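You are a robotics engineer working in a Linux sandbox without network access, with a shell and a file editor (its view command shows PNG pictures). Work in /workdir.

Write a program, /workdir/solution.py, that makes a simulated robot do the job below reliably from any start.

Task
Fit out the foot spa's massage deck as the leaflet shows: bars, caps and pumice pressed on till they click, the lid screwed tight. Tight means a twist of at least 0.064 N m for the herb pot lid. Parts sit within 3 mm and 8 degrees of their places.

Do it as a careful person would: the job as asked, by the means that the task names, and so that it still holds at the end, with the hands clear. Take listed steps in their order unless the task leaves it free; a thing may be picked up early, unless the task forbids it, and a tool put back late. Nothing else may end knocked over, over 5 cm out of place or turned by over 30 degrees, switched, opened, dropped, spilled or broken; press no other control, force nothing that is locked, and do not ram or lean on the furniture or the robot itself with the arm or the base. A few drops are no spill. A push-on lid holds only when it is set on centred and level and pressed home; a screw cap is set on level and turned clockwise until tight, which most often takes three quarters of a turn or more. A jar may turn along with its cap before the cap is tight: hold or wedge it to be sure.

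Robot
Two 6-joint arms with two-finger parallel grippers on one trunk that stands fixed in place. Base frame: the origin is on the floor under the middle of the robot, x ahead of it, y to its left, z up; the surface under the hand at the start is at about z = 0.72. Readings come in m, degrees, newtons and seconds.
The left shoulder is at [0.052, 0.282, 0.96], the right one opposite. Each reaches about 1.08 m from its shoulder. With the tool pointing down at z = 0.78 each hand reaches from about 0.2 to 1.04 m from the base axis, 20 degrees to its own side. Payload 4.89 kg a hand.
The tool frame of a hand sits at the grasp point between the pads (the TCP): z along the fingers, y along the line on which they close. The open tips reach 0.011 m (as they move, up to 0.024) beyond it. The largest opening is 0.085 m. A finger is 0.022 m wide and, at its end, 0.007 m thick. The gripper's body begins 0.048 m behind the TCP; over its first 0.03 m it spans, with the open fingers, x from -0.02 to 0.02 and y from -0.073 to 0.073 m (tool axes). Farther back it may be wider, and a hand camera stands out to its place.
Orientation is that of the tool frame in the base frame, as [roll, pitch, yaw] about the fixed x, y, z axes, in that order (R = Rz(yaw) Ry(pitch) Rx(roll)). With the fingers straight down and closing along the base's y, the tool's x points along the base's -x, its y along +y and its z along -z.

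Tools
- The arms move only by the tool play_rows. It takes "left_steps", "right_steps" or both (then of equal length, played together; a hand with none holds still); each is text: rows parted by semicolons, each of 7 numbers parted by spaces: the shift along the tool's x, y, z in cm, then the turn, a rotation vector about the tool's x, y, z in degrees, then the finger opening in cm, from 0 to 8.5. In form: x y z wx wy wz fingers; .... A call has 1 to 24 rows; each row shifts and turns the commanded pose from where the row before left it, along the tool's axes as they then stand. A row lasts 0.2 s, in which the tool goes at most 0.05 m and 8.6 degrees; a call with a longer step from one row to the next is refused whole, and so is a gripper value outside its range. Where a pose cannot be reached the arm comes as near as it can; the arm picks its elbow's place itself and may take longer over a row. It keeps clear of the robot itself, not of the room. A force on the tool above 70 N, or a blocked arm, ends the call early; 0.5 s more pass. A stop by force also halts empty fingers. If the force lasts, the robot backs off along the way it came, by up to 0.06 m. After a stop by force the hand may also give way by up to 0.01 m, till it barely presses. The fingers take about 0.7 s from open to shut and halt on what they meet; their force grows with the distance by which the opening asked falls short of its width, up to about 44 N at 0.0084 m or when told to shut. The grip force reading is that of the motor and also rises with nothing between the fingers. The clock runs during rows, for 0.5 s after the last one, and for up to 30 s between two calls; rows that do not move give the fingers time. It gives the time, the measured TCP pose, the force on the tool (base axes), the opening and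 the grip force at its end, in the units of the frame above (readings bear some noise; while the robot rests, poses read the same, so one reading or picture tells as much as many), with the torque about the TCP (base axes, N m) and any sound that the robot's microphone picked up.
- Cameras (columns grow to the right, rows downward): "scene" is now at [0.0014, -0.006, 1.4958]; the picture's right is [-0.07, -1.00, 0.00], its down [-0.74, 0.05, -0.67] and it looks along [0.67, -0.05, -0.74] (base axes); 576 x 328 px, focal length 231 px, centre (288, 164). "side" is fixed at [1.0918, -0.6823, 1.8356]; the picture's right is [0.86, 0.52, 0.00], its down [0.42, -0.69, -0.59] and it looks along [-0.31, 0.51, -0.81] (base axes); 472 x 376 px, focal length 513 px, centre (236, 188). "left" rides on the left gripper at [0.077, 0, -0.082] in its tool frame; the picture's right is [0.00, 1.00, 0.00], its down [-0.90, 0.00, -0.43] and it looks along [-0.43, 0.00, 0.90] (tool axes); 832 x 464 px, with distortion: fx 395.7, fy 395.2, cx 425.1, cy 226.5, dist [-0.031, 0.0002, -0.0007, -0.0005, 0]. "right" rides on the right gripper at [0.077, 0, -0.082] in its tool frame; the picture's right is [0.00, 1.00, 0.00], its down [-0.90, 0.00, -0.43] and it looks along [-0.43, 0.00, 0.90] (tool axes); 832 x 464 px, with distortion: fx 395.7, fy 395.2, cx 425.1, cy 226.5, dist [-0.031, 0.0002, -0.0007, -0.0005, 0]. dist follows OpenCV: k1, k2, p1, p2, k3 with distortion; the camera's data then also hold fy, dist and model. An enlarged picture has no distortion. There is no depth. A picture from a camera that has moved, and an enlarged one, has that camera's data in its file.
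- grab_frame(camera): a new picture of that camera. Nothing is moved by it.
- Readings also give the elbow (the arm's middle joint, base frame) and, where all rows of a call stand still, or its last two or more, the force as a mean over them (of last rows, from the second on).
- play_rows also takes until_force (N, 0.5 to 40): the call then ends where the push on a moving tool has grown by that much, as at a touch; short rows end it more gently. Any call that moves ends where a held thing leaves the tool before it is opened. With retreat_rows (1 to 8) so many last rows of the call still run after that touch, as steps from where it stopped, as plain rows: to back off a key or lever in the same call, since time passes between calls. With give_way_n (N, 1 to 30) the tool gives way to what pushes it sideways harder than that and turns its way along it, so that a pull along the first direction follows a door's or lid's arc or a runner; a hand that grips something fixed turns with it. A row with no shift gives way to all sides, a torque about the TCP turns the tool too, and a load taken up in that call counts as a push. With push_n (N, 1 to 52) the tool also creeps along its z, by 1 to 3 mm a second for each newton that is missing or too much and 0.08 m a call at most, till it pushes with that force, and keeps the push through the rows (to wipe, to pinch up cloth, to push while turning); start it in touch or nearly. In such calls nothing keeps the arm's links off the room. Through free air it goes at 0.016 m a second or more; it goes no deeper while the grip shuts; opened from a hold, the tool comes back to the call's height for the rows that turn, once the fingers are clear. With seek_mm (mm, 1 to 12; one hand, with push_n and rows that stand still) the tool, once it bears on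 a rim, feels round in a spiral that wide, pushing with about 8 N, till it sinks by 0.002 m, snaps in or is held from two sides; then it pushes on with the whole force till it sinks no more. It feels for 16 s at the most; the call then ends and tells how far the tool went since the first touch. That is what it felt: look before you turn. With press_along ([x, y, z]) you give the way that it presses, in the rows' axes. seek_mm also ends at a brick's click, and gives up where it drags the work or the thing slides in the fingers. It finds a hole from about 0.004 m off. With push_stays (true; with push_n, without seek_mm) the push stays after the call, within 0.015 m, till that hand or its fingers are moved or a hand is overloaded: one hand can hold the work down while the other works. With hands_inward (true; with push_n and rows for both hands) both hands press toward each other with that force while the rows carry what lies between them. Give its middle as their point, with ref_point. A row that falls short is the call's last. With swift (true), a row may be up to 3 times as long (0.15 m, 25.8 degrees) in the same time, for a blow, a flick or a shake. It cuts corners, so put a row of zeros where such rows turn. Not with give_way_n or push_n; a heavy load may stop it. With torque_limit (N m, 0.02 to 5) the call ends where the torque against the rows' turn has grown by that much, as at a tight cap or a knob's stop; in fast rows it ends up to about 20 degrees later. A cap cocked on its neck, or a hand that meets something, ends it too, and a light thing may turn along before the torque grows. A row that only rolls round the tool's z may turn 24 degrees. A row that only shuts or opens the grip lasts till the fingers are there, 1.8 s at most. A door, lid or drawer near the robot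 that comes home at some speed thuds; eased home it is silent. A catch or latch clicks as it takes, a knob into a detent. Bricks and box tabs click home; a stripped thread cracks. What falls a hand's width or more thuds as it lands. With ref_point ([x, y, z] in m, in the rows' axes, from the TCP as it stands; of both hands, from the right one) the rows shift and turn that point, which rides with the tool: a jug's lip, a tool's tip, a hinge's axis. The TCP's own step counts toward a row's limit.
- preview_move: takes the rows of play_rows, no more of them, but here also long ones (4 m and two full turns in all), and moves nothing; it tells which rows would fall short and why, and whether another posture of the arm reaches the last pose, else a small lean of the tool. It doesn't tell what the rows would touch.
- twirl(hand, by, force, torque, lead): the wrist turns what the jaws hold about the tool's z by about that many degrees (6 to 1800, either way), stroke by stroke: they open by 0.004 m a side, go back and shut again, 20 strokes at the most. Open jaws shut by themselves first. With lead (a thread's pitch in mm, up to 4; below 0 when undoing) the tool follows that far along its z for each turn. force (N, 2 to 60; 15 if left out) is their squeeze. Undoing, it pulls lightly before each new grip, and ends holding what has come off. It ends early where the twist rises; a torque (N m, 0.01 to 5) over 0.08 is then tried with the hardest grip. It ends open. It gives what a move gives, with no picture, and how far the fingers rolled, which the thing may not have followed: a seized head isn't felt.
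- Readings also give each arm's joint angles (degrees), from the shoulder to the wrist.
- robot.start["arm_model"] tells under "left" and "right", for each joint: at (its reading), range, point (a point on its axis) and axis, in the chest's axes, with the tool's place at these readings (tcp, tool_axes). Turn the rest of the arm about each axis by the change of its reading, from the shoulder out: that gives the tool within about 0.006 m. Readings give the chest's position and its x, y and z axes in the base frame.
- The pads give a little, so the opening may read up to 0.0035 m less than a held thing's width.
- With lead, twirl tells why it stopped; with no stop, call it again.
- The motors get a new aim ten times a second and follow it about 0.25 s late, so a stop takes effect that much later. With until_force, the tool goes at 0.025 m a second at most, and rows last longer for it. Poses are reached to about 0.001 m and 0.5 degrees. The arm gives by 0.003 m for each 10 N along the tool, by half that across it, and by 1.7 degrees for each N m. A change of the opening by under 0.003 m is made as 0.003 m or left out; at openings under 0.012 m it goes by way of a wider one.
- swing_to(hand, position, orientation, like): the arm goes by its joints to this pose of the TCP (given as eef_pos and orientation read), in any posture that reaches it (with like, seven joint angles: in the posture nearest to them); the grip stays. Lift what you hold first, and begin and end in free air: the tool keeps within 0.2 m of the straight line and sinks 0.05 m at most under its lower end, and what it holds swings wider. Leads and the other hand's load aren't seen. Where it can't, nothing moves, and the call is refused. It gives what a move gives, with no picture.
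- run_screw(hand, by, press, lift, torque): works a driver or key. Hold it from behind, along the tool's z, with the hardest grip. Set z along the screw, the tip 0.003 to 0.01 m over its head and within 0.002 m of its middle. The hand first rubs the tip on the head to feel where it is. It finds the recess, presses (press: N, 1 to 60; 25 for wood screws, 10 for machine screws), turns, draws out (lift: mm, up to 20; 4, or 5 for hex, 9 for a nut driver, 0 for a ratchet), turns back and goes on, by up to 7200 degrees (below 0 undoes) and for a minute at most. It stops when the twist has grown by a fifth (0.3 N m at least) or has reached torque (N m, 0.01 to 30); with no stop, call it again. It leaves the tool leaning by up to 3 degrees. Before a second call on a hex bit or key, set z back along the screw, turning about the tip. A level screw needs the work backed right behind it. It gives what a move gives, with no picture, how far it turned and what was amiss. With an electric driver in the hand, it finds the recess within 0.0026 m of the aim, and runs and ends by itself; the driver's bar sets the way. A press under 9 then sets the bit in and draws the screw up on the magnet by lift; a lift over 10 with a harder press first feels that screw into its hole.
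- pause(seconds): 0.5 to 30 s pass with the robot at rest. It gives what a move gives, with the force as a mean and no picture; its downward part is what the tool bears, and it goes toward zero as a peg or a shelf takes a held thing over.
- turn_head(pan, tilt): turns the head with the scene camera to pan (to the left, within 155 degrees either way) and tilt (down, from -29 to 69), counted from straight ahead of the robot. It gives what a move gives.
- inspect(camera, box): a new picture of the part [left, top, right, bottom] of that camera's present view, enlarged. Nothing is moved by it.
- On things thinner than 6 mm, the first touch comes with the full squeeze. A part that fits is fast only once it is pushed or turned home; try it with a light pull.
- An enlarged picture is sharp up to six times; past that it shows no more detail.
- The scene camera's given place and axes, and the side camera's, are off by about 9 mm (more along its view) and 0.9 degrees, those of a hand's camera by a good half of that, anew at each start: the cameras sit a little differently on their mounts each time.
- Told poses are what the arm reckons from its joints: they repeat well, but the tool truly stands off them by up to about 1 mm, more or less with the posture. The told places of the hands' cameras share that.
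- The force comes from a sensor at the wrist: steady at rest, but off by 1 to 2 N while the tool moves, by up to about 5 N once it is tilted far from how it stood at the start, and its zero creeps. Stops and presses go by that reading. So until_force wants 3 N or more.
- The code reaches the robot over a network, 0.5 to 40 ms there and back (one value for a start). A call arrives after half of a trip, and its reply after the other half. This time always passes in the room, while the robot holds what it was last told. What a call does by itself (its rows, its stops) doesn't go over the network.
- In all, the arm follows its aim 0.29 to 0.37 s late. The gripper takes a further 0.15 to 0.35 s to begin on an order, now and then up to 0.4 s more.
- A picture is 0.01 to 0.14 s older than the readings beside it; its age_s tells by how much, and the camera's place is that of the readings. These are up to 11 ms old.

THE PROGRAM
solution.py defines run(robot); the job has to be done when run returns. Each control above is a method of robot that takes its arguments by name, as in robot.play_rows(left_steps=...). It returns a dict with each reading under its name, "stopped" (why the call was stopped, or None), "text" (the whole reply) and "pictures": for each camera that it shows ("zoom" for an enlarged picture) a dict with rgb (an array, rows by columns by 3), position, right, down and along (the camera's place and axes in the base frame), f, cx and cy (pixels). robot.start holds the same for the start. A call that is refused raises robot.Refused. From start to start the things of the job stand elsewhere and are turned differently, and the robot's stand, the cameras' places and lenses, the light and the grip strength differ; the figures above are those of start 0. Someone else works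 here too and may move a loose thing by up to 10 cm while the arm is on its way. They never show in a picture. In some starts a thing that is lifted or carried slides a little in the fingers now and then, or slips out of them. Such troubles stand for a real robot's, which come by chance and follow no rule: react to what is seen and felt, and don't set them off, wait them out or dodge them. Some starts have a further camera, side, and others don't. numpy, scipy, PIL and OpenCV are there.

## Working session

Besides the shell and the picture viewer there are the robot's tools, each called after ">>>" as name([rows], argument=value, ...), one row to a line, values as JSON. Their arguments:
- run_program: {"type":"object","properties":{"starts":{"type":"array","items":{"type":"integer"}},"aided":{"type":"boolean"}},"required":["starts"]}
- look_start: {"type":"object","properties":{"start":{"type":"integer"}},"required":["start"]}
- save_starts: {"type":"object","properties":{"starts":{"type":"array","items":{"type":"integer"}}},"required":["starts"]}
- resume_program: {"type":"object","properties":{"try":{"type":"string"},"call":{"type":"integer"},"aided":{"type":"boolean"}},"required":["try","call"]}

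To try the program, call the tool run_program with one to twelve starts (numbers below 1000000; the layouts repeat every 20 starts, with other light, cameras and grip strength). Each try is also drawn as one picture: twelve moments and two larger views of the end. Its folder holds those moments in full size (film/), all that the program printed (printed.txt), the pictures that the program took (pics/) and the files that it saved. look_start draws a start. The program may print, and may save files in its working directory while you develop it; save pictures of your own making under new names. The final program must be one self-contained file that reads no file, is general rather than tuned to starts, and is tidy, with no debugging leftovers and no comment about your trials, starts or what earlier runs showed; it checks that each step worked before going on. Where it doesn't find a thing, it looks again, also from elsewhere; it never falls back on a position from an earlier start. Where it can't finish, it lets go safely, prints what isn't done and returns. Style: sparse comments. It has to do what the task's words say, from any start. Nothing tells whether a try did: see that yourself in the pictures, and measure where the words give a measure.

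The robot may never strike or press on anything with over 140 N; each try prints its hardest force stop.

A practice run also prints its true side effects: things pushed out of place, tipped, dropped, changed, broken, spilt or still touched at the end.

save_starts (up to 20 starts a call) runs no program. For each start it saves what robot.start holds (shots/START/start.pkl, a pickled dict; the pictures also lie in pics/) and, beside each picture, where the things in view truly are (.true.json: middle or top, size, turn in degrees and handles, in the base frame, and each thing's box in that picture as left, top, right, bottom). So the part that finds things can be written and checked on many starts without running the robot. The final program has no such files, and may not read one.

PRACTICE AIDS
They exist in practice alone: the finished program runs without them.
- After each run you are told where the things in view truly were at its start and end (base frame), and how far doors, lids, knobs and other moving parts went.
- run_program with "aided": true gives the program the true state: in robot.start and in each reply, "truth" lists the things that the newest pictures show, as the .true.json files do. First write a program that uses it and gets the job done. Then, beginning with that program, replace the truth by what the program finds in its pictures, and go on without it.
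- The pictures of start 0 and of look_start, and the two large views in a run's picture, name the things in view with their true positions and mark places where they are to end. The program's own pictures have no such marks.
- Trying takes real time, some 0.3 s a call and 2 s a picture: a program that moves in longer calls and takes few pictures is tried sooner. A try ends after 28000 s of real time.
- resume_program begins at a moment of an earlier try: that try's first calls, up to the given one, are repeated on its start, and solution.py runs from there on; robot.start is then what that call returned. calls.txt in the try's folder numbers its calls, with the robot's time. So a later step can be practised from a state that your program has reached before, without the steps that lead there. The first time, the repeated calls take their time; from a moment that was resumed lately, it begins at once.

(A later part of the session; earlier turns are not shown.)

```bash
cd /workdir && cat src/f_job.py
```

```text
# ---------------------------------------------------------------- the job

PITCH_RANGE = (-52, 76)   # of a hand near the mat; its camera limits the one way, its wrist the other


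def grips_on(kind, for_seating):
    """(cost, the hand's pose in the part's frame, the width gripped), the best first."""
    def grip(cost, shift=0.0, rise=0.0, pitch=0, across=False):
        width = np.ptp(kind.points[:, 0]) if across else kind.width
        return (cost, pose((shift, 0, kind.tips + rise), 90 * across, pitch) @ pose((0, 0, tip_depth(width))), width)

    rise = kind.height - kind.tips - (0.013 if kind in ROLLERS else 0.003)
    grips = [grip(0, kind.shift), grip(3, kind.shift, min(rise, 0.005))]
    if not for_seating:
        grips = [grip(0), grip(2, pitch=-20), grip(3, rise=rise), grip(4, rise=rise, pitch=-20)]
        grips += [grip(12 * abs(k), k * kind.length) for k in (-0.4, -0.25, 0.25, 0.4) if kind.long]
        grips += [grip(1, across=True)] * (kind is PAD or kind in ROLLERS)
    return grips


def askew_grips(part):
    """(cost, the hand's pose, the width gripped, the hand's pitch that would stand the part upright)."""
    kind = part.kind
    points, yaws = apply(part.pose, kind.points), range(0, 360, 3)
    widths = np.array([np.ptp(points @ pose(yaw=yaw)[:3, 1]) for yaw in yaws])
    flat_sides = (widths < np.minimum(np.roll(widths, 1), np.roll(widths, -1)) + 0.02 * MM) & (widths < WIDE - 0.006)
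    for yaw, width in zip(np.array(yaws)[flat_sides], widths[flat_sides]):
        shifts = (0, -0.25, 0.25, -0.4, 0.4) if width < kind.length / 2 else (0,)
        x, y, z = part.pose[:3, 2] @ pose(yaw=yaw)[:3, :3]
        pad = gripper_shape(width)[0].points
        for pitch, depth, shift in product((PITCH_RANGE[0], -30, 0, 30, 55), (8, 2), shifts):
            middle = apply(part.pose, (shift * kind.length, 0, kind.height / 2))
            H = pose(middle, yaw, pitch) @ pose((0, 0, tip_depth(width) - depth * MM))
            H = raised(H, max(points[:, 2].min() + 1.5 * MM - apply(H, pad)[:, 2].min(), 0))
            wanted = pitch + np.degrees(np.arctan2(-x, z))
            left = abs(wanted - np.clip(wanted, -50, 60)) + np.degrees(np.arcsin(abs(y)))
            yield left / 6 + abs(pitch) / 30 + (8 - depth) / 3 + 8 * abs(shift), H, width, wanted


def grip_at_rest(kind, held, pitch=0):
    """The grip, in the frame of a place on the mat, with which a hand at this pitch sets a part there, and the drop left."""
    lean = pose(pitch=pitch)
    foot = apply(lean @ held, kind.points)[:, 2].min()
    origin = np.r_[(lean @ held @ kind.middle)[:2, 3], min(foot, apply(lean, HAND_BODY)[:, 2].min() - 2 * MM)]
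    return (0, pose(-origin, pitch=pitch), np.ptp(apply(held, kind.points)[:, 1])), foot - origin[2]


def turns_of(kind):
    return range(0, 360, 15) if kind.round else (0, 180)


class Job:
    def __init__(self, robot):
        self.robot, self.scene, self.busy, self.step = robot, Scene(), None, []
        self.arms = [Arm(robot, side) for side in ('right', 'left')]
        self.balked = None                       # a seat whose part would not click and has to come off again
        self.chance = np.random.default_rng(0)   # keeps a remedy that failed from being chosen over and over
        STATE['ctx'] = lambda: (self.scene.deck, [(p.kind.name, p.pose) for p in self.scene.loose], [(k.name, s) for k, s in self.scene.fitted])  #D

    # ------------------------------------------------------------ getting about and looking

    def travel(self, arm, T):
        """Goes to T by way of a height at which the fingers and their load clear everything."""
        hang = max([0.024] + [P[2, 3] - arm.load.foot(P) for P in (arm.aim, upright(T), T) if arm.load])
        floor = self.scene.top() + 0.01 + hang
        if arm.aim[2, 3] < floor - 0.005:
            arm.go(raised(arm.aim, floor - arm.aim[2, 3]), 0)
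        high = raised(T, max(floor - T[2, 3], 0))
        for end in (arm.aim, high):
            if tilt_of(end) > 25:
                arm.go(arm.drawn_in(upright(end)), 0)
        arm.go(high)
        if T[2, 3] < floor - MM and not arm.feel(T, 6, 4 * MM):
            raise Setback('the hand met something on its way down')

    def park(self, arm):
        if apart(arm.aim, arm.rest) > 0.01:
            if self.scene.deck is None:
                arm.go(arm.rest)
            else:
                self.travel(arm, arm.rest)

    def use(self, arm):
        if arm is self.busy:
            return
        self.park(self.arms[arm is self.arms[0]])
        known = arm.level is not None
        if not known:
            self.get_bearings(arm)
        self.busy = arm
        self.scene.set_level(arm.level)
        if known:
            self.survey(arm)

    def get_bearings(self, arm):
        """Finds the deck, and from several views of it how the camera sits on its mount."""
        side = np.sign(arm.base[1])
        for x, y in ((0.55, 0.12), (0.42, 0.05), (0.55, -0.08), (0.6, 0.3)):
            arm.go(pose((x, y * side, 1.08)))
            views = [arm.look()]
            deck = find_deck(views[0], 0.725)
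            if deck is None:
                continue
            deck = upright(deck)
            for yaw, height in ((-70, 0.15), (0, 0.11), (70, 0.15)):
                arm.go(arm.drawn_in(pose((deck @ PLATE)[:3, 3] + [0, 0, height], yaw * side) @ pose((-0.02, 0, 0))))
                views.append(arm.look())
            mount, deck, quality = calibrate(views, deck)
            log(arm.side, 'mount', fmt(mount), 'deck', fmt(deck), '%.2f' % quality)  #D
            if quality > 0.5:
                arm.mount, arm.level = mount, deck[2, 3]
                self.scene.set_level(arm.level)
                self.scene.deck = upright(deck)
                if self.scene.mat is None:
                    self.scene.mat = self.scene.deck
                for view in views:
                    self.scene.notice(view)
                return
        raise Setback('the deck was not found')

    def glance(self, arm):
        view = arm.look()
        self.scene.notice(view)
        return view

    def survey(self, arm):
        """Takes the deck's pose anew from a view of all of it."""
        scene = self.scene
        arm.asked = arm.asked if arm.load else WIDE
        for height in (0.19, 0.19, 0.3, 0.19):
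            self.travel(arm, arm.drawn_in(pose(apply(scene.deck, (-0.04, -0.015, height)))))
            view = arm.look()
            fit = Fit([view], DECK, scene.deck, spread([5, 5, 0.01], [0.01, 0.01, 2]), scene.things()[1:], 5 * MM)
            log('  survey', fs(fit), fmt(fit.pose))  #D
            if fit.match > 0.4:
                scene.deck = upright(fit.pose)
                return view
            deck = find_deck(view, scene.level)
            if deck is not None:
                scene.deck = pose((*deck[:2, 3], scene.level), yaw_of(deck))
        raise Setback('the deck was not found')

    def search(self, kinds):
        """Looks over the table from one place after another till a part of one of these kinds turns up."""
        missing = sum(map(self.scene.missing, kinds))
        for x, y, z, yaw in ((-0.2, 0.16, 0.24, 0), (-0.2, -0.16, 0.24, 0), (-0.03, -0.2, 0.2, 0), (-0.03, 0.2, 0.2, 0),
                             (-0.05, 0.1, 0.22, 90), (-0.1, 0.1, 0.22, -110), (-0.05, -0.1, 0.22, -90), (-0.1, -0.1, 0.22, 110)):
            arm = self.arms[y > 0]
            self.use(arm)
            arm.asked = WIDE
            self.travel(arm, arm.drawn_in(self.scene.mat @ pose((x, y, z), yaw)))
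            self.glance(arm)
            if sum(map(self.scene.missing, kinds)) < missing:
                return
        self.scene.dismissed = []
        raise Setback(f'no {kinds[0].name} was found')

    # ------------------------------------------------------------ choosing

    def ease(self, arm, H, width, margins=(9, 6, 4, 2.5), but=None):
        """(score, opening) for standing at H about a part of this width; the score is below zero if it is tight."""
        spare = min(arm.spare_reach(H), arm.spare_reach(raised(H, 0.07)))
        best = (-np.inf, WIDE)
        if spare < 0.003 or arm.bulk(H)[:, 2].min() < self.scene.level + MM:
            return best
        headroom = self.scene.room(arm.bulk(H), but)
        for margin in margins:
            opening = min(width + 2 * margin * MM, WIDE)
            room = min(self.scene.room(apply(H, finger_points(opening)), but), headroom) / MM
            score = 5 + min(room, (opening - width) / 2 / MM - 1, 6) - 20 * (room < 0.3) + 100 * min(spare, 0.03) - abs(yaw_of(H)) / 90
            best = max(best, (score, opening))
            if room > margin - 1:
                break
        return best

    def stance(self, arm, kind, T, grip, margins=(9, 6, 4, 2.5), but=None):
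        """(score, opening, turn) of the best way to stand about a part at T."""
        return max((*self.ease(arm, T @ pose(yaw=turn) @ grip[1], grip[2], margins, but), turn) for turn in turns_of(kind))

    def seating_score(self, arm, kind, seat, grip):
        score = self.stance(arm, kind, raised(self.scene.deck @ seat, kind.short), grip, (3,))[0]
        return max(score, 0) if np.isfinite(score) else score

    def choose(self, parts, seats):
        """The best (score, arm, part, grip, seat) for taking a part straight to its seat."""
        options = []
        for arm, part in product(self.arms, parts):
            for grip in grips_on(part.kind, True):
                score = self.stance(arm, part.kind, part.pose, grip, but=part)[0] - grip[0]
                options += [(score + self.seating_score(arm, kind, seat, grip) + 3 * (arm is self.busy) - 0.3 * i, arm, part, grip, seat)
                            for i, (kind, seat) in enumerate(seats) if kind is part.kind and score > 0]
                if score > 8:
                    break
        return max((option for option in options if option[0] > 0), key=lambda option: option[0], default=None)

    def free_spot(self, arm, part, grip, takers):
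        """(score, pose) of a clear place on the mat where this arm can put the part and one of takers can take it."""
        kind, scene = part.kind, self.scene
        yaws = (0,) if kind.round else (45, 135) if kind is PAD else (0, 90)
        spots = [scene.mat @ pose((x, y, 0), yaw) for x in np.arange(-0.19, 0.11, 0.02) for y in np.arange(-0.3, 0.31, 0.02)
                 for yaw in yaws if x < -0.11 or y < -0.19]
        spots += [T for other, T in scene.vacated if other.length == kind.length]
        body = np.array([(a * (kind.length + 0.015 * (kind in ROLLERS)), b * kind.width, 0.007)
                         for a in np.linspace(-0.5, 0.5, 7) for b in (-0.5, 0, 0.5)])

        def reaches(arm, T):
            return arm.spare_reach(pose(T[:3, 3] + [0, 0, 0.1])) > 0.005

        spots = [T for T in spots if scene.within_mat(apply(T, body)) > 0.008 and reaches(arm, T) and any(reaches(a, T) for a in takers)]
        rooms = [min(scene.room(apply(T, body), part, 0.025), scene.within_mat(apply(T, body)) * (1 if part.sure else 0.5))
                 - 0.03 * apart(T, part.pose) for T in spots]
        best = (-np.inf, None)
        for i in np.argsort(rooms)[::-1][:10]:
            put, _, turn = self.stance(arm, kind, spots[i], grip, (4,), part)
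            take = max(self.stance(taker, kind, spots[i], grips_on(kind, True)[0], but=part)[0] for taker in takers)
            score = min(put, take) + rooms[i] / MM / 2
            if score > best[0]:
                best = (score, spots[i] @ pose(yaw=turn))
        return best

    def takers(self, kind, seats):
        return [arm for arm in self.arms
                if any(k is kind and self.seating_score(arm, k, seat, grips_on(k, True)[0]) >= 0 for k, seat in seats)]

    def shift_one(self, parts, seats):
        """Moves a part that is hemmed in, or out of reach for the arm that has to seat it, to a better place."""
        options = [(self.stance(arm, part.kind, part.pose, grip, but=part)[0], arm, part, grip)
                   for part in parts for arm in self.arms for grip in grips_on(part.kind, False)]
        for score, arm, part, grip in sorted(options, key=lambda option: option[3][0] - option[0]):
            takers = self.takers(part.kind, seats) if score > 0 else []
            spot = self.free_spot(arm, part, grip, takers)[1] if takers else None
            if spot is not None:
                log('== shift', arm.side, part.kind.name, '%.1f' % score, fmt(part.pose), fmt(grip[1]), '->', fmt(spot))  #D
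                self.pick(arm, part, grip)
                return self.put_down(arm, spot @ grip[1])
        self.nudge(self.chance.choice(parts))

    # ------------------------------------------------------------ taking a part

    def pick(self, arm, part, grip):
        kind, scene = part.kind, self.scene
        self.use(arm)
        _, arm.asked, turn = self.stance(arm, kind, part.pose, grip, but=part)
        before = part.pose
        self.travel(arm, arm.drawn_in(raised(part.pose @ pose(yaw=turn) @ grip[1], 0.065) @ pose((0.005 if kind is BAR else 0.025, 0, 0)), 0.003))
        above = self.glance(arm)
        if part not in scene.loose or apart(before, part.pose) > 0.012:
            raise Setback(f'the {kind.name} is not where it was')
        score, arm.asked, turn = self.stance(arm, kind, part.pose, grip, but=part)
        log('look', fmt(part.pose), '%.1f' % score, turn, arm.asked)  #D
        part.failures += 1
        if score < 0:
            raise Setback(f'there is no room to take the {kind.name}')
        T = upright(part.pose @ pose(yaw=turn))
        H = T @ grip[1]
        arm.go(raised(H, 0.05))
        if not arm.play(arm.line(H, 4 * MM, False) + [H], until_force=6):
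            raise Setback(f'a finger met something at the {kind.name}')
        view = arm.look()
        fit = fit_part(view, kind, T, scene.things(part), 6, 3, 6)
        middle = apply(T, (0, 0, kind.height / 2))
        slants = [(middle - v.cam[:3, 3])[:2] / (v.cam[2, 3] - middle[2]) for v in (above, view)]
        error = (fit.pose - T)[:2, 3] @ (slants[1] - slants[0]) / np.sum((slants[1] - slants[0]) ** 2)
        log('  around', fs(fit), 'vs above', fmt(inv(T) @ fit.pose), 'z error %.1f' % (error / MM))  #D
        if fit.match < 0.5 or apart(fit.pose, T) > 0.008:
            raise Setback(f'the {kind.name} is not between the fingers')
        if abs(error) > 0.0045:
            part.pose = pose((*(-error * slants[0]), error)) @ part.pose
            raise Setback(f'the {kind.name} stands at another height')
        held = inv(grip[1])
        held[:3, 3] = apply(inv(view.hand), fit.pose[:3, 3]) * [1, 0, 1]
        self.close_on(arm, part, held, grip[2])
        part.view = view

    def close_on(self, arm, part, held, width):
        arm.grip(width - part.kind.squeeze, 2)
        log('  grip', forces(arm), '%.1f' % (width / MM))  #D
        if not arm.holds() or abs(arm.read('width') - width + 0.001) > 0.004:
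            raise Setback(f'the grip on the {part.kind.name} failed')
< truncated lines 282-313 >
...   arm.feel(raised(H, -min(0.025, apply(H, HAND_BODY)[:, 2].min() - self.scene.level - MM)), 4, 1.5 * MM)
        log('  put', fmt(H), 'at %.1f' % ((arm.hand()[2, 3] - H[2, 3]) / MM), forces(arm))  #D
        part.pose = H @ part.pose
        self.let_go(arm, 4 * MM)
        self.scene.loose.append(part)

    # ------------------------------------------------------------ parts that have tumbled

    def handiest(self, T):
        over = pose((*T[:2, 3], self.scene.level + 0.09))
        return max(self.arms, key=lambda arm: min(arm.spare_reach(over), 0.04) + 0.02 * (arm is self.busy))

    def examine(self, part):
        """Finds from three sides how a doubtful part lies."""
        scene, kind, about = self.scene, part.kind, part.middle()
        over = pose((*about[:2], scene.top() + 0.035))
        arm = self.handiest(over)
        self.use(arm)
        arm.asked, views = WIDE, []
        for yaw in (-70, 0, 70):
            T = arm.drawn_in(over @ pose(yaw=yaw) @ pose((-0.03, 0, 0)))
            self.travel(arm, raised(T, max(-2 * scene.before_leaflet(apply(T, finger_points(WIDE))), 0)))
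            views.append(arm.look())
        guess = triangulate(views, kind, about, scene.things(part))
        fit = None if guess is None else fit_askew(views, kind, guess, scene.things(part), lambda T: scene.misfit(part, T))
        if fit:  #D
            log('examine', kind.name, fmt(pose(about)), fmt(guess), fs(fit), fmt(fit.pose @ kind.middle), 'tilt %.0f misfit %.1f' % (tilt_of(fit.pose), scene.misfit(part, fit.pose) / MM))  #D
            for view, marks in zip(views, fit.marks): view.marks.append(marks)  #D
        if fit is None or fit.match < 0.5 or scene.misfit(part, fit.pose) > 0.006:
            scene.loose.remove(part)
            scene.dismissed.append(over)
            raise Setback(f'the {kind.name} is not where it was')
        part.pose = fit.pose
        log('  ', views[-1].notes)  #D
        part.sure = tilt_of(part.pose) < 15 and np.ptp(apply(part.pose, kind.points * [1, 1, 0])[:, 2]) < 0.004
        if part.sure:
            T = upright(part.pose @ kind.middle) @ inv(kind.middle)
            part.pose = raised(T, (scene.level - T[2, 3]) * (abs(scene.level - T[2, 3]) < 0.003))

    def set_right(self, part):
        """Puts a part that lies askew on the mat, as nearly upright as the hand can turn it in one go."""
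        scene, kind = self.scene, part.kind
        options = []
        for (cost, H, width, wanted), arm in product(askew_grips(part), self.arms):
            score, opening = self.ease(arm, H, width, but=part)
            if score > 0:
                options.append((score - cost + 3 * (arm is self.busy) + self.chance.normal(0, 0.3), arm, H, width, opening, wanted))
        if not options or part.on_edge():
            return self.nudge(part)
        _, arm, H, width, opening, wanted = max(options, key=lambda option: option[0])
        held = inv(H) @ part.pose
        for pitch in dict.fromkeys(np.clip(wanted, *PITCH_RANGE).clip(-most, most) for most in (90, 68, 60, 45, 30, 0)):
            grip, drop = grip_at_rest(kind, held, pitch)
            score, spot = self.free_spot(arm, part, grip, self.arms)
            if score > 0 and drop < 0.01:
                break
        part.failures += 1
        if spot is None:
            raise Setback(f'there is no place to put the {kind.name}')
        log('== right', arm.side, kind.name, fmt(H), 'w %.1f wanted %.0f' % (width / MM, wanted), '->', fmt(spot @ grip[1]), '%.1f' % score)  #D
        self.use(arm)
        arm.asked = opening
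        self.travel(arm, H)
        self.close_on(arm, part, held, width)
        self.put_down(arm, spot @ grip[1])

    def nudge(self, part):
        """Slides a part toward open ground, with the shut fingertips behind it or else on its top, which tips a bar on edge."""
        scene, kind, arm = self.scene, part.kind, self.handiest(part.pose)
        skin, heights = apply(part.pose, kind.skin), apply(part.pose, kind.points)[:, 2]
        place = pose((*part.middle()[:2], heights.min()), yaw_of(part.pose))
        least, edge = min(scene.room(skin, part), 0) - 1.5 * MM, min(scene.within_mat(skin), 0.01)
        part.failures, options = 0, []
        for heading, far in product(range(0, 360, 15 if kind.round else 90), (0.015, 0.03, 0.05)):
            ahead = place @ pose(yaw=heading)
            path = [pose(k * far * ahead[:3, 0]) for k in np.linspace(0, 1, 8)]
            if scene.room(np.concatenate([apply(T, skin) for T in path]), part) < least or scene.within_mat(apply(path[-1], skin)) < edge:
                continue
            gain = max(self.stance(arm, kind, path[-1] @ place, grip, (9, 3), part)[0] for grip in grips_on(kind, False)[::4 if kind.round else 1])
            behind = apply(inv(ahead), skin)[:, 0].min() - 0.015
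            touches = [(behind, 0, 2 * MM)] + [(0, y * MM, np.ptp(heights)) for y in (0, -5, 5)]
            for (x, y, z), turn in product(touches, (0, 90, 180, 270)):
                start = ahead @ pose((x, y, z + tip_depth(0)), turn)
                end = pose((far + 0.005 * (x < 0)) * ahead[:3, 0]) @ start
                if min(self.ease(arm, H, 0, (0,), part)[0] for H in (start, path[4] @ start, end)) > 0:
                    suits = x == 0 and heading % 180 == 90 if part.on_edge() else x < 0
                    options.append((gain + 10 * suits - abs(y) / MM / 2 + self.chance.normal(0, 2), start, end, x < 0))
        if not options:
            raise Setback(f'the {kind.name} is out of reach or wedged')
        _, start, end, from_behind = max(options, key=lambda option: option[0])
        log('== nudge', arm.side, kind.name, '%.1f' % _, from_behind, fmt(start), '->', fmt(end))  #D
        self.use(arm)
        arm.asked, part.sure = 0.0, False
        if from_behind:
            self.travel(arm, start)
            arm.feel(end, 10, 3 * MM)
        else:
            self.travel(arm, raised(start, 0.005))
            arm.play([arm.aim] * 5 + arm.line(raised(end, 0.005), 2 * MM, False), push_n=5)
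        arm.aim = arm.hand()
        log('  nudged', fmt(arm.aim), forces(arm))  #D
        part.pose = pose((arm.aim - start)[:3, 3] * [0.7, 0.7, 0]) @ part.pose
        arm.go(raised(arm.aim, 0.04), 0)

    # ------------------------------------------------------------ seating it

    def offer(self, arm, seat):
        """Brings the held part just over its seat, guided by pictures; gives the hand's pose for the part at home."""
        scene, part = self.scene, arm.load
        kind, over = part.kind, part.kind.entry + 0.005
        self.travel(arm, raised(scene.deck @ seat @ inv(part.pose), over))
        view = arm.look()
        self.check_hold(arm, view)
        shifts = np.array([(x, y, 0) for x in range(-10, 11) for y in range(-10, 11)]) * MM / 4
        shift = best_shift(view, DECK, scene.deck, scene.things()[1:], shifts, (scene.deck @ seat)[:3, 3])
        log('  deck m0', fmt(pose(shift) @ scene.deck), 'at seat', fmt(pose(shift)))  #D
        home = pose(shift) @ scene.deck @ seat @ inv(part.pose)
        arm.go(raised(home, over))
        return home

    def lower(self, arm, home):
        """Lowers the held part into its seat. Where it meets the rim, it is lifted and tried a little aside."""
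        kind = arm.load.kind
        deepest = kind.short if kind is BLOCK else -0.003
        for aside in ((0, 0), (-1, 0), (1, 0), (0, 1), (0, -1), (-1, 1), (-1, -1), (1, 1), (1, -1), (-2, 0), (2, 0)):
            T = home @ pose((*np.array(aside) * MM, 0))
            if any(aside):
                arm.go(raised(arm.aim, 0.003), 0)
                arm.go(raised(T, arm.aim[2, 3] - T[2, 3]))
            arm.feel(raised(T, deepest), 7, 1.5 * MM)
            gap = arm.hand()[2, 3] - home[2, 3] - kind.short
            log('  gap', aside, '%.1f' % (gap / MM), fmt(inv(home) @ arm.hand()), forces(arm))  #D
            if not arm.holds():
                raise Setback(f'the {kind.name} slipped out')
            if gap < (3 if kind is LID else 2) * MM:
                return
        raise Setback(f'the {kind.name} does not go into its seat')

    def press(self, arm, kind, seat):
        """Presses a part home with the shut fingertips."""
        top = pose(apply(self.scene.deck @ seat, (0, 0, kind.height + tip_depth(0))), yaw_of(arm.aim))
        arm.asked = 0.0
        if apart(arm.aim, top) > 0.04:
            self.travel(arm, raised(top, 0.03))
        arm.go(raised(top, 0.03), 0)
        arm.go(raised(top, 0.012))
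        arm.feel(raised(top, -0.003), 4, 1.5 * MM)
        log('  tips touch %.1f' % ((arm.hand()[2, 3] - top[2, 3]) / MM), forces(arm))  #D
        gap = 0.0
        for force in (30, 50, 52):
            if not arm.clicked:
                gap = arm.push(force, 6) - top[2, 3]
                log('  press', force, '%.1f' % (gap / MM))  #D
        home, arm.clicked = arm.clicked or gap < 0.6 * kind.short, False
        arm.go(raised(arm.aim, 0.03), 0)
        if not home:
            self.balked = seat
            self.scene.loose.append(Part(kind, raised(self.scene.deck @ seat, gap), False))
            raise Setback(f'the {kind.name} did not click')

    def screw(self, arm, seat):
        """Turns the lid, which lies on the pot between the fingers, until the twist rises and it turns no more."""
        for _ in range(4):
            arm.reading = self.robot.twirl(hand=arm.side, by=720, force=20, torque=0.12, lead=3)
            arm.aim, arm.asked = arm.hand(), arm.read('width')
            extra(arm.reading)  #D
            log('  twirl', fmt(inv(self.scene.deck @ seat) @ arm.hand()), forces(arm))  #D
            if arm.reading['fingers rolled'] < 15:
                return arm.go(raised(arm.aim, 0.05), 0)
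        raise Setback('the lid does not come tight')

    def review(self, arm):
        """Looks at the seats of the step in hand: gives up those found empty, and finishes parts that fell into place."""
        scene = self.scene
        view = self.survey(arm)
        for kind, seat in self.step:
            seated = scene.shows_seated(view, kind, seat)
            if seated != scene.holds(seat):  #D
                log('  REVIEW', kind.name, seated, fmt(seat))  #D
            if scene.holds(seat) and not seated and not kind.clicks:
                scene.fitted = [entry for entry in scene.fitted if entry[1] is not seat]
            elif seated and not scene.holds(seat) and seat is not self.balked:
                scene.loose = [part for part in scene.loose if part.kind is not kind or apart(part.pose, scene.deck @ seat) > 0.005]
                if kind.clicks:
                    self.press(arm, kind, seat)
                if kind is LID:
                    grip = grips_on(kind, True)[0]
                    _, arm.asked, turn = self.stance(arm, kind, raised(scene.deck @ seat, kind.short), grip, (5,))
                    self.travel(arm, raised(scene.deck @ seat, kind.short) @ pose(yaw=turn) @ grip[1])
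                    self.screw(arm, seat)
                scene.fitted.append((kind, seat))
        return view

    def install(self, arm, part, grip, seat):
        kind = part.kind
        log('==', arm.side, kind.name, fmt(part.pose), '->', fmt(seat), grip[0])  #D
        self.pick(arm, part, grip)
        turn = self.stance(arm, kind, raised(self.scene.deck @ seat, kind.short), grip, (3,))[2]
        self.lower(arm, self.offer(arm, seat @ pose(yaw=turn)))
        if kind is LID:
            arm.load = None
            self.screw(arm, seat)
        else:
            self.let_go(arm)
        if kind.clicks:
            self.press(arm, kind, seat)
        self.scene.fitted.append((kind, seat))
        self.review(arm)

    def empty_hand(self, arm):
        part = arm.load
        if part and arm.holds():
            grip, part.sure = grip_at_rest(part.kind, part.pose)[0], False
            spot = self.free_spot(arm, Part(part.kind, arm.aim, False), grip, self.arms)[1]
            self.put_down(arm, (self.scene.vacated[-1][1] if spot is None else spot) @ grip[1])
        elif part or arm.holds():
            self.let_go(arm)

    def recover(self):
        """Empties the hand and finds out what a setback has left."""
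        arm, scene = self.busy, self.scene
        if arm is None:
            return
        scene.upset.update(kind for kind, _ in self.step)
        part = arm.load
        if part:
            scene.dismissed = []
        self.empty_hand(arm)
        arm.go(raised(arm.aim, scene.level + 0.16 - arm.aim[2, 3]), 0)
        arm.asked = WIDE
        arm.go(arm.drawn_in(upright(arm.aim) @ pose((-0.02, 0, 0))))
        self.glance(arm)
        scene.notice(self.review(arm))
        if part and scene.missing(part.kind) > 0:
            self.search([part.kind])

    def advance(self):
        """Does the next thing that the leaflet calls for."""
        for arm in self.arms:
            if arm.level is None:
                self.use(arm)
        seats = self.scene.open_seats()
        self.step = next(step for step in STEPS if any(seat is seats[0][1] for _, seat in step))
        for part in list(self.scene.loose):
            if not part.sure:
                self.examine(part)
            if part.failures >= 2:
                return self.nudge(part)
            if not part.sure:
                return self.set_right(part)
        parts = [part for part in self.scene.loose if any(part.kind is kind for kind, _ in seats)]
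        parts = [part for part in parts if part.pose[2, 3] > self.scene.level + 0.005] or parts   # those on top of things go first
        choice = self.choose(parts, seats)
        if choice:
            self.install(*choice[1:])
        elif parts:
            self.shift_one(parts, seats)
        else:
            self.search([kind for kind, _ in seats])

    def fit_out(self):
        most, tries, troubled = 0, 0, False
        while self.scene.open_seats() and tries < 20:
            try:
                if troubled:
                    self.recover()
                troubled = False
                self.advance()
            except (Setback, self.robot.Refused) as setback:
                log('SETBACK', setback)  #D
                print(f'Setback: {setback}.')
                troubled = True
            count = len(self.scene.fitted)
            most, tries = max(most, count), 0 if count > most else tries + 1

    def withdraw(self):
        for arm in sorted(self.arms, key=lambda arm: arm is not self.busy):
            try:
                self.empty_hand(arm)
                self.park(arm)
            except (Setback, self.robot.Refused) as setback:
                print(f'The {arm.side} hand could not be taken clear: {setback}.')


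def run(robot):
    job = Job(robot)
    job.fit_out()
    job.withdraw()
    missing = [kind.name for step in STEPS for kind, seat in step if not job.scene.holds(seat)]
    print('Not fitted: ' + ', '.join(missing) if missing else 'The deck is fitted out.')
```

```bash
cd /workdir && sed -n 278,316p src/f_job.py && cat src/c_vision.py
```

```text
        arm.grip(width - part.kind.squeeze, 2)
        log('  grip', forces(arm), '%.1f' % (width / MM))  #D
        if not arm.holds() or abs(arm.read('width') - width + 0.001) > 0.004:
            raise Setback(f'the grip on the {part.kind.name} failed')
        self.scene.loose.remove(part)
        if part.sure and abs(part.pose[2, 3] - self.scene.level) < 0.002:
            self.scene.vacated.append((part.kind, part.pose))
        part.pose, part.failures, arm.load, arm.clicked, self.balked = held, 0, part, False, None
        log('  load', fmt(part.pose))  #D

    def check_hold(self, arm, view):
        """Compares the held part with the picture taken as it was gripped."""
        part = arm.load
        if not arm.holds():
            raise Setback(f'the {part.kind.name} slipped out')
        fingers, body = (covered(view, [thing]) for thing in view.gripper)
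        shift, alike = picture_shift(part.view, view, cv2.dilate(body, np.ones((3, 3), np.uint8)) > fingers)
        ends = view.project(apply(view.hand @ part.pose, [(x, 0, part.kind.height) for x in (0, MM)]))
        slide = shift[1] / (ends[1, 1] - ends[0, 1]) * MM
        log('  held', shift, '%.2f' % alike, '%.1f' % (slide / MM), forces(arm)[-10:])  #D
        if abs(slide) > 1.2 * MM or alike < 0.25:
            part.pose = raised(part.pose, -0.01)
            raise Setback(f'the {part.kind.name} has slid in the fingers')
        part.pose = pose((slide, 0, 0)) @ part.pose

    def let_go(self, arm, margin=3 * MM):
        arm.load = None
        arm.grip(arm.read('width') + 0.001 + 2 * margin, 2)
        arm.go(raised(arm.aim, 0.05), 0)

    def put_down(self, arm, H):
        """Sets the load on the mat by feel, with the hand about at H."""
        part = arm.load
        self.travel(arm, raised(H, 0.07))
        if arm.feel(raised(H, 0.015), 4, 4 * MM):
            arm.feel(raised(H, -min(0.025, apply(H, HAND_BODY)[:, 2].min() - self.scene.level - MM)), 4, 1.5 * MM)
        log('  put', fmt(H), 'at %.1f' % ((arm.hand()[2, 3] - H[2, 3]) / MM), forces(arm))  #D
        part.pose = H @ part.pose
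        self.let_go(arm, 4 * MM)


# ---------------------------------------------------------------- fitting shapes to pictures

def outline(view, shape, T, others=(), step=5.0):
    """Visible rim points of a shape (in its frame), their outward normals and colours, and the share in sight."""
    points, normals, owners = [np.zeros((0, 3))], [np.zeros((0, 2))], []
    for k, piece in enumerate(shape):
        world = apply(T, piece.points)
        if not piece.traced or view.depth(world).min() < 0.03:
            continue
        uv = view.project(world)
        a = cv2.convexHull(np.float32(uv), returnPoints=False)[:, 0]
        b = np.roll(a, -1)
        edge = uv[b] - uv[a]
        length = np.linalg.norm(edge, axis=1) + 1e-9
        ends = np.cumsum(length)
        at = np.arange(0.3 * step, ends[-1], step)
        i = np.searchsorted(ends, at)
        t = 1 - (ends[i] - at) / length[i]
        za, zb = view.depth(world[a[i]]), view.depth(world[b[i]])
        t = (t * za / (t * za + (1 - t) * zb))[:, None]
        points.append(piece.points[a[i]] * (1 - t) + piece.points[b[i]] * t)
        normals.append(edge[i, ::-1] * [1, -1] / length[i, None])
        owners += [k] * len(i)
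    points, normals, owners = np.concatenate(points), np.concatenate(normals), np.array(owners, int)
    world = apply(T, points)
    uv, depth = view.project(world), view.depth(world)
    colours = np.array([piece.colour for piece in shape])[owners]
    both = np.concatenate([uv + 2 * normals, uv - 2 * normals])
    keep = np.ones(len(uv), bool)
    for k, piece in enumerate(shape):
        out, within = np.split(view.hit_depth(both, piece, T), 2)
        same = colours == piece.colour
        hidden = (np.minimum(out, within) < depth - 1.5 * MM) & ~same & (colours != 'hole')
        keep &= ~(hidden | (np.isfinite(out) & same)) | (owners == k)
    total = max(keep.sum(), 1)
    keep &= view.inside(uv)
    for pieces, where in (*others, *view.gripper):
        for piece in pieces if where is not T else ():
            out, within = np.split(view.hit_depth(both, piece, where), 2)
            keep &= ~((within < depth) | (out < depth - 12 * MM) | (np.isfinite(out) & (colours == piece.colour)))
    return points[keep], normals[keep], colours[keep], keep.sum() / total


def find_edges(view, world, normals, colours, reach):
    """For each rim point, the offset in pixels along its normal to the rim in the picture, and its strength."""
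    n = int(np.ceil(reach))
    offsets = np.arange(-n - 4, n + 5)
    line = view.project(world)[:, None] + offsets[None, :, None] * normals[:, None]
    aside = normals[:, None, ::-1] * [1, -1]
    profile = sum(view.sample(line + k * aside) for k in (-1.5, 0, 1.5)) / 3
    inner = (profile[:, 1:-7] + profile[:, 2:-6]) / 2
    outer = (profile[:, 6:-2] + profile[:, 7:-1]) / 2
    score = np.zeros(inner.shape[:2])
    for colour in set(colours):
        score[colours == colour] = contrast(inner[colours == colour], outer[colours == colour], colour)
    score *= view.inside(line[:, 4:-4], 2)
    slope = np.linalg.norm(profile[:, 2:] - profile[:, :-2], axis=2)
    left, mid, right = slope[:, 2:-4], slope[:, 3:-3], slope[:, 4:-2]
    peak = (mid >= left) & (mid >= right)
    best = np.argmax(score * (0.6 + 0.4 * peak) * (1 - 0.3 * (offsets[4:-4] / n) ** 2), axis=1)
    rows = np.arange(len(best))
    bend = np.minimum((left + right - 2 * mid)[rows, best], -1e-3)
    fine = np.clip(0.5 * (left - right)[rows, best] / bend, -1, 1)
    return best - n + fine, score[rows, best]


def rim_equations(view, rim, T, reach, frame):
    """Gaps (m) between a rim and the picture's edges, their rates per twist in frame, and their weights."""
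    points, normals, colours, _ = rim
    world = apply(T, points)
    q = apply(inv(view.cam), world)
    scale = view.f / q[:, 2]
    offset, strength = find_edges(view, world, normals, colours, np.clip(reach * np.median(scale), 2.5, 70))
    g = np.c_[normals, -(normals * q[:, :2]).sum(1) / q[:, 2]] @ view.cam[:3, :3].T @ frame[:3, :3]
    return offset / scale, np.c_[g, np.cross(apply(inv(frame), world), g)], strength * (strength > 0.25)


def robust_solve(gaps, rates, weights, soft, sigma, pull):
    """Least squares that discounts gaps well over soft, with a prior of the given spread around pull."""
    x = np.zeros(len(sigma))
    for width in (4, 2, 1, 1, 1):
        w = weights / (1 + ((gaps - rates @ x) / (soft * width)) ** 2) / max(soft * 2, 0.3 * MM) ** 2
        x = np.linalg.solve((rates.T * w) @ rates + np.diag(sigma ** -2), (rates.T * w) @ gaps + pull * sigma ** -2)
    return x


class Fit:
    """A shape fitted to pictures: its pose, the share of its rim in sight and the share of that which matches."""

    def __init__(self, views, shape, start, sigma, others=(), reach=4 * MM, rough=0.5 * MM):
        def equations(reach):
            blocks = [rim_equations(view, rim, T, reach, T) for view, rim in zip(views, rims) if len(rim[0])]
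            return [np.concatenate(column) for column in zip(*blocks)]

        T = start
        self.pose, self.seen, self.match, self.closeness, self.holes, self.count = T, 0.0, 0.0, 0.0, 0.0, 0
        pixel = max(max(view.depth(T[:3, 3]), 0.05) / view.f for view in views)
        last = max(0.8 * MM, 2.5 * pixel)
        for k, reach in enumerate([reach, *np.geomspace(max(reach, last), last, 5)]):
            if k in (0, 3):
                rims = [outline(view, shape, T, others, np.clip(1.5 * MM / pixel, 3, 6)) for view in views]
            if sum(len(rim[0]) for rim in rims) < 10:
                return
            T = T @ twist(robust_solve(*equations(reach), reach / 5, sigma, untwist(inv(T) @ start)))
        gaps, _, weights = equations(last + rough)
        closeness = (weights > 0) * ramp(np.abs(gaps), rough + 0.7 * pixel, 0)
        good = closeness > 0
        holes = np.concatenate([rim[2] for rim in rims]) == 'hole'
        self.pose, self.seen, self.match, self.count = T, np.mean([rim[3] for rim in rims]), good.mean(), good.sum()
        self.closeness, self.holes = closeness.mean(), good[holes].mean() if holes.any() else 0.0
        self.rms = np.median(np.abs(gaps[good])) / MM if good.any() else 9  #D
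        self.marks = [(apply(T, rim[0]), g) for rim, g in zip(rims, np.split(good, np.cumsum([len(rim[0]) for rim in rims])))]  #D
        if len(views) == 1: views[0].marks += self.marks  #D


def best_shift(view, shape, T, others, shifts, about=None):
    """Of the given shifts of a shape, the one that lays its rim (near a point) on the sharpest edges."""
    points, normals, _, _ = outline(view, shape, T, others, 3)
    world = apply(T, points)
    near = np.linalg.norm(world - (T[:3, 3] if about is None else about), axis=1) < 0.11
    if near.sum() < 20:
        return np.zeros(3)
    uv = view.project(world[near] + shifts[:, None])
    inner, outer = (np.log(view.sample(uv + k * normals[near]) + 10) for k in (-1, 1))
    step = np.linalg.norm(outer - inner, axis=-1)
    return shifts[(step / (step + 0.25)).mean(1).argmax()]


def fit_part(view, kind, T, others, xy, turn, reach, z=0.01):
    """Fits a level part, with this much play in mm and degrees."""
    fit = Fit([view], kind.shape, T, spread([xy, xy, z], [0.01, 0.01, 0.01 if kind.round else turn]), others, reach * MM, kind.rough)
    if kind is BAR and fit.count:
        # A bar's end looks much like its top, so the fit may have settled on the lower edge.
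        shift = best_shift(view, kind.shape, fit.pose, others, np.outer(np.arange(-4, 4.05, 0.1) * MM, fit.pose[:3, 0]))
        fit = Fit([view], kind.shape, pose(shift) @ fit.pose, spread(0.001, 0.001), others, MM, kind.rough)
    return fit


def picture_shift(before, after, mask, most=30):
    """How far, in pixels, the masked part of one picture has moved in another, and how alike the two are."""
    def grain(view):
        gx, gy = (cv2.Sobel(np.log(view.rgb + 10), -1, *axis) / 8 for axis in ((1, 0), (0, 1)))
        doubled = np.dstack([(gx * gx - gy * gy).sum(-1), (2 * gx * gy).sum(-1)])
        return np.float32(doubled / ((gx * gx + gy * gy).sum(-1, keepdims=True) + 0.04 ** 2))

    patch = grain(before) * np.float32(mask[..., None])
    field = cv2.copyMakeBorder(grain(after), most, most, most, most, cv2.BORDER_CONSTANT)
    alike = cv2.matchTemplate(field, patch, cv2.TM_CCORR) / max((patch ** 2).sum(), 1)
    row, column = np.unravel_index(alike.argmax(), alike.shape)
    return np.array([column, row]) - most, alike.max()


def calibrate(views, deck):
    """The camera's place on its mount and the deck's pose, from views of the deck and of the open fingers."""
    mount = np.eye(4)
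    for reach in np.array([10, 10, 8, 6, 4, 3, 2, 1.5, 1.2]) * MM:
        blocks = []
        for view in views:
            view.cam = view.told @ mount
            for shape, T in ((DECK, deck), view.gripper[0]):
                rim = outline(view, shape, T, step=6)
                if len(rim[0]):
                    gaps, rates, weights = rim_equations(view, rim, T, reach, view.cam)
                    to_deck = inv(deck) @ view.cam
                    force = rates[:, :3] @ to_deck[:3, :3].T
                    moment = rates[:, 3:] @ to_deck[:3, :3].T + np.cross(to_deck[:3, 3], force)
                    blocks.append((gaps, np.c_[-rates, np.c_[force, moment] * (shape is DECK)], weights))
        gaps, rates, weights = (np.concatenate(column) for column in zip(*blocks))
        x = robust_solve(gaps, rates, weights, reach / 4, np.r_[spread(8, 1.5), spread(20, [0.01, 0.01, 5])],
                         np.r_[-untwist(mount), np.zeros(6)])
        mount, deck = mount @ twist(x[:6]), deck @ twist(x[6:])
    for view in views:
        view.cam = view.told @ mount
    return mount, deck, np.mean((weights > 0) & (np.abs(gaps) < 0.8 * MM))


# ---------------------------------------------------------------- finding things

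CELL = 2 * MM


def white_balance(rgb):
    """Gains that make the dark, dull parts of a picture (mat and fingers) grey."""
    _, s, v = hsv(rgb)
    dull = (s < 0.25) & (v > 30) & (v < 0.6 * np.percentile(v, 90))
    grey = rgb[dull].mean(0) if dull.sum() > 2000 else np.ones(3)
    return grey.mean() / grey


def covered(view, things):
    mask = np.zeros(view.rgb.shape[:2], np.uint8)
    for shape, T in things:
        for piece in shape:
            world = apply(T, piece.points)
            if view.depth(world).min() > 0.012:
                cv2.fillConvexPoly(mask, cv2.convexHull(np.int32(view.project(world).round())), 1)
    return cv2.dilate(mask, np.ones((3, 3), np.uint8))


def footprint(length, width, yaw, is_round):
    """A kernel that averages over a footprint and subtracts a band round it."""
    n = int((np.hypot(length, width) / 2 + 0.014) / CELL)
    x, y = np.mgrid[-n:n + 1, -n:n + 1] * CELL
    c, s = np.cos(np.radians(yaw)), np.sin(np.radians(yaw))
    box = np.maximum(np.abs(c * x + s * y) - length / 2, np.abs(c * y - s * x) - width / 2)
    gap = np.hypot(x, y) - width / 2 if is_round else box
    core, band = gap < -0.001, (gap > 0.004) & (gap < 0.012)
    return np.float32(core / core.sum() - 0.7 * band / band.sum())


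def guesses(view, colour, length, width, z, known, most=8):
    """Poses at height z where the picture, seen from above, shows a patch of this colour and size."""
    corners = view.on_level(view.size * np.array([[0, 0], [0, 1], [1, 0], [1, 1]]), z)[:, :2]
    low, high = np.maximum(corners.min(0), view.cam[:2, 3] - 0.6), np.minimum(corners.max(0), view.cam[:2, 3] + 0.6)
    x, y = np.meshgrid(np.arange(low[0], high[0], CELL), np.arange(low[1], high[1], CELL), indexing='ij')
    uv = np.float32(view.project(np.dstack([x, y, np.full_like(x, z)])))
    rgb = view.sample(uv)
    if colour in COLOURS:
        mask = likeness(rgb, colour)
    else:
        _, s, v = hsv(rgb)
        step = np.log((v + 8) / (cv2.medianBlur(np.uint8(np.clip(v, 0, 255)), 41) + 8.0))
        duller = cv2.medianBlur(np.uint8(s * 255), 41) / 255 - s
        mask = ramp(s, 0.3, 0.2) * np.maximum(ramp(step, 0.15, 0.4), (v > 70) * np.maximum(ramp(-step, 0.06, 0.2), ramp(duller, 0.06, 0.15)))
    blanked = cv2.remap(covered(view, known + view.gripper), uv, None, cv2.INTER_NEAREST)
    mask = np.float32(mask * view.inside(uv, 1) * (1 - blanked))
    if mask.sum() * CELL ** 2 < 0.3 * length * width:
        return []
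    yaws = [0] if length == width else np.arange(0, 180, 6 if length > 0.1 else 15)
    scores = np.array([cv2.filter2D(mask, -1, footprint(length, width, a, length == width),
                                    borderType=cv2.BORDER_CONSTANT) for a in yaws])
    best, found = scores.max(0), []
    while len(found) < most and best.max() > 0.4:
        i = np.unravel_index(best.argmax(), best.shape)
        T = pose((x[i], y[i], z), yaws[scores[(slice(None), *i)].argmax()])
        local = np.abs(np.dstack([x - x[i], y - y[i]]) @ T[:2, :2])
        best[(local[..., 0] < 0.7 * length) & (local[..., 1] < 0.8 * width + 0.004)] = 0
        found.append(T)
    return found


def find_deck(view, level):
    fits = []
    for T in guesses(view, 'deck', 0.32, 0.19, level + 0.014, [], 2):
        for turn in (90, -90):
            start = raised(T, -0.014) @ pose(yaw=turn) @ inv(PLATE)
            plate = Fit([view], DECK[:1], start, spread(25, [1, 1, 8]), reach=25 * MM)
            fits.append(Fit([view], DECK, plate.pose, spread(10, [1, 1, 2]), reach=5 * MM))
    best = max(fits, key=lambda fit: fit.count, default=None)
    return best.pose if best and best.match > 0.45 and best.seen > 0.5 else None


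def fit_loose(view, kind, guess, others, level):
    """The pose of a part that stands about at guess, or None if the picture doesn't bear it out."""
    fit = max((fit_part(view, kind, guess @ pose(yaw=a), others, 10, 12, 9) for a in ((0, 45, 90, 135) if kind is PAD else (0,))),
              key=lambda f: f.match)
    if fit.match < 0.8:
        free = fit_part(view, kind, fit.pose, others, 10, 12, 4, z=12)
        if abs(free.pose[2, 3] - level) < 0.003:
            free = fit_part(view, kind, raised(free.pose, level - free.pose[2, 3]), others, 10, 12, 4)
        if free.match > max(fit.match + 0.1, 0.78) and -0.016 < free.pose[2, 3] - level < 0.055:
            fit = free
    view.notes.append('%s m%.2f s%.2f h%.2f %s' % (kind.name, fit.match, fit.seen, fit.holes, (fit.pose[:3, 3] / MM).round(1)))  #D
    if fit.match < (0.6 if kind is PUMICE else 0.7) or fit.seen < 0.65 or (kind is BAR and fit.holes < 0.5):
        return None
    return upright(fit.pose)


def sightings(view, kind, z, known, tumbled=False):
    """Places where the picture shows something like a part of this kind with its middle at height z."""
    if kind.colour != 'grey':
        known = [(shape, T) for shape, T in known if shape is not DECK and (shape is kind.shape or not tumbled)]
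    elif tumbled:
        known = [([piece for piece in shape if piece.colour not in COLOURS], T) for shape, T in known]
    return guesses(view, kind.colour, kind.length, kind.width, z, known)


def triangulate(views, kind, about, known):
    """The point where the lines of sight to a part meet, with the part's yaw; None unless two pictures show it."""
    normal, target, yaws = np.eye(3) * 0.003, about * 0.003, []
    for view in views:
        T = min(sightings(view, kind, about[2], known, True), key=lambda T: apart(T, pose(about)), default=None)
        if T is not None and apart(T, pose(about)) < 0.08:
            ray = T[:3, 3] - view.cam[:3, 3]
            across = np.eye(3) - np.outer(ray, ray) / (ray @ ray)
            normal, target, yaws = normal + across, target + across @ T[:3, 3], yaws + [yaw_of(T)]
    return pose(np.linalg.solve(normal, target), yaws[len(yaws) // 2]) if len(yaws) >= min(len(views), 2) else None


def mark_seen(views, kind, T):
    """Above zero if the end with the bore or the nubs shows where T puts it, below zero if that end looks plain."""
    z, bore = np.array(kind.mark) * MM
    radius = kind.width / 2
    x, y = np.mgrid[-radius:radius:0.5 * MM, -radius:radius:0.5 * MM]
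    r, face, total = np.hypot(x, y), apply(T, np.dstack([x, y, np.full_like(x, z)])), 0.0
    for view in views:
        eye = apply(inv(T), view.cam[:3, 3]) - [0, 0, z]
        facing = eye[2] / np.linalg.norm(eye) * (1 if z else -1)
        uv = np.float32(view.project(face))
        if facing < 0.15 or cv2.remap(covered(view, view.gripper), uv, None, cv2.INTER_NEAREST)[r < radius].mean() > 0.03:
            continue
        shade = np.log(view.sample(uv).max(-1) + 8)
        if bore:
            strength = (np.percentile(shade[(r > bore) & (r < radius)], 70) - np.percentile(shade[r < bore], 30)) / 0.3
        else:
            grain = cv2.GaussianBlur(shade, (0, 0), 1.2) - cv2.GaussianBlur(shade, (0, 0), 3)
            strength = np.percentile(np.abs(grain[(r > 0.45 * radius) & (r < 0.85 * radius)]), 85) / 0.016
        total += facing * min(strength - 1, 1)
    return total


def turned_over(kind, T):
    return T @ kind.middle @ pose(roll=180) @ inv(kind.middle)


def fit_askew(views, kind, guess, others, misfit=lambda T: 0):
    """Fits a part that may lie any way up, with its middle about at guess; misfit tells how far a pose is from resting."""
    def fitted(T, reach):
        shape = BAR_ON_EDGE if kind is BAR and T[2, 1] > 0.7 else kind.shape
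        sigma = spread(10, [0.01 if kind in ROLLERS else 2 if kind is BAR else 25, 25, 0.01 if kind.round else 25])
        return Fit(views, shape, T, sigma, others, reach * MM, kind.rough)

    if kind.long:
        angles = product((-8, 0, 8), (-18, 0, 18), (0, 90) if kind is BAR else (0,))
    elif kind.round:
        angles = [(0, 0, 0), (0, 180, 0), *product(range(0, 360, 45), (35, 90, 145), (0,))]
    else:
        angles = [(yaw, *lie) for yaw in range(0, 180, 30) for lie in ((0, 0), (90, 0), (0, 90))]
    starts = ((0, 10), (-0.007, 4)) if kind is BAR else ((0, 10),)   # a bar is sighted by its top face
    fits = [fitted(guess @ pose((0, 0, z), *turn) @ inv(kind.middle), reach) for turn, (z, reach) in product(angles, starts)]
    fits.sort(key=lambda fit: -fit.count)
    best = max((fitted(fit.pose, 4) for fit in fits[:6]), key=lambda fit: fit.closeness * (fit.seen > 0.4) - 15 * misfit(fit.pose))
    if kind.long:
        return best
    both = best, fitted(fitted(turned_over(kind, best.pose), 8).pose, 3)
    if kind.mark:  #D
        views[-1].notes.append('marks %s' % [(round(mark_seen(views, kind, f.pose), 2), round(f.match, 2), round(tilt_of(f.pose))) for f in both])  #D
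    return max(both, key=lambda fit: 3 * fit.match + (mark_seen(views, kind, fit.pose) if kind.mark else fit.pose[2, 2]))
```

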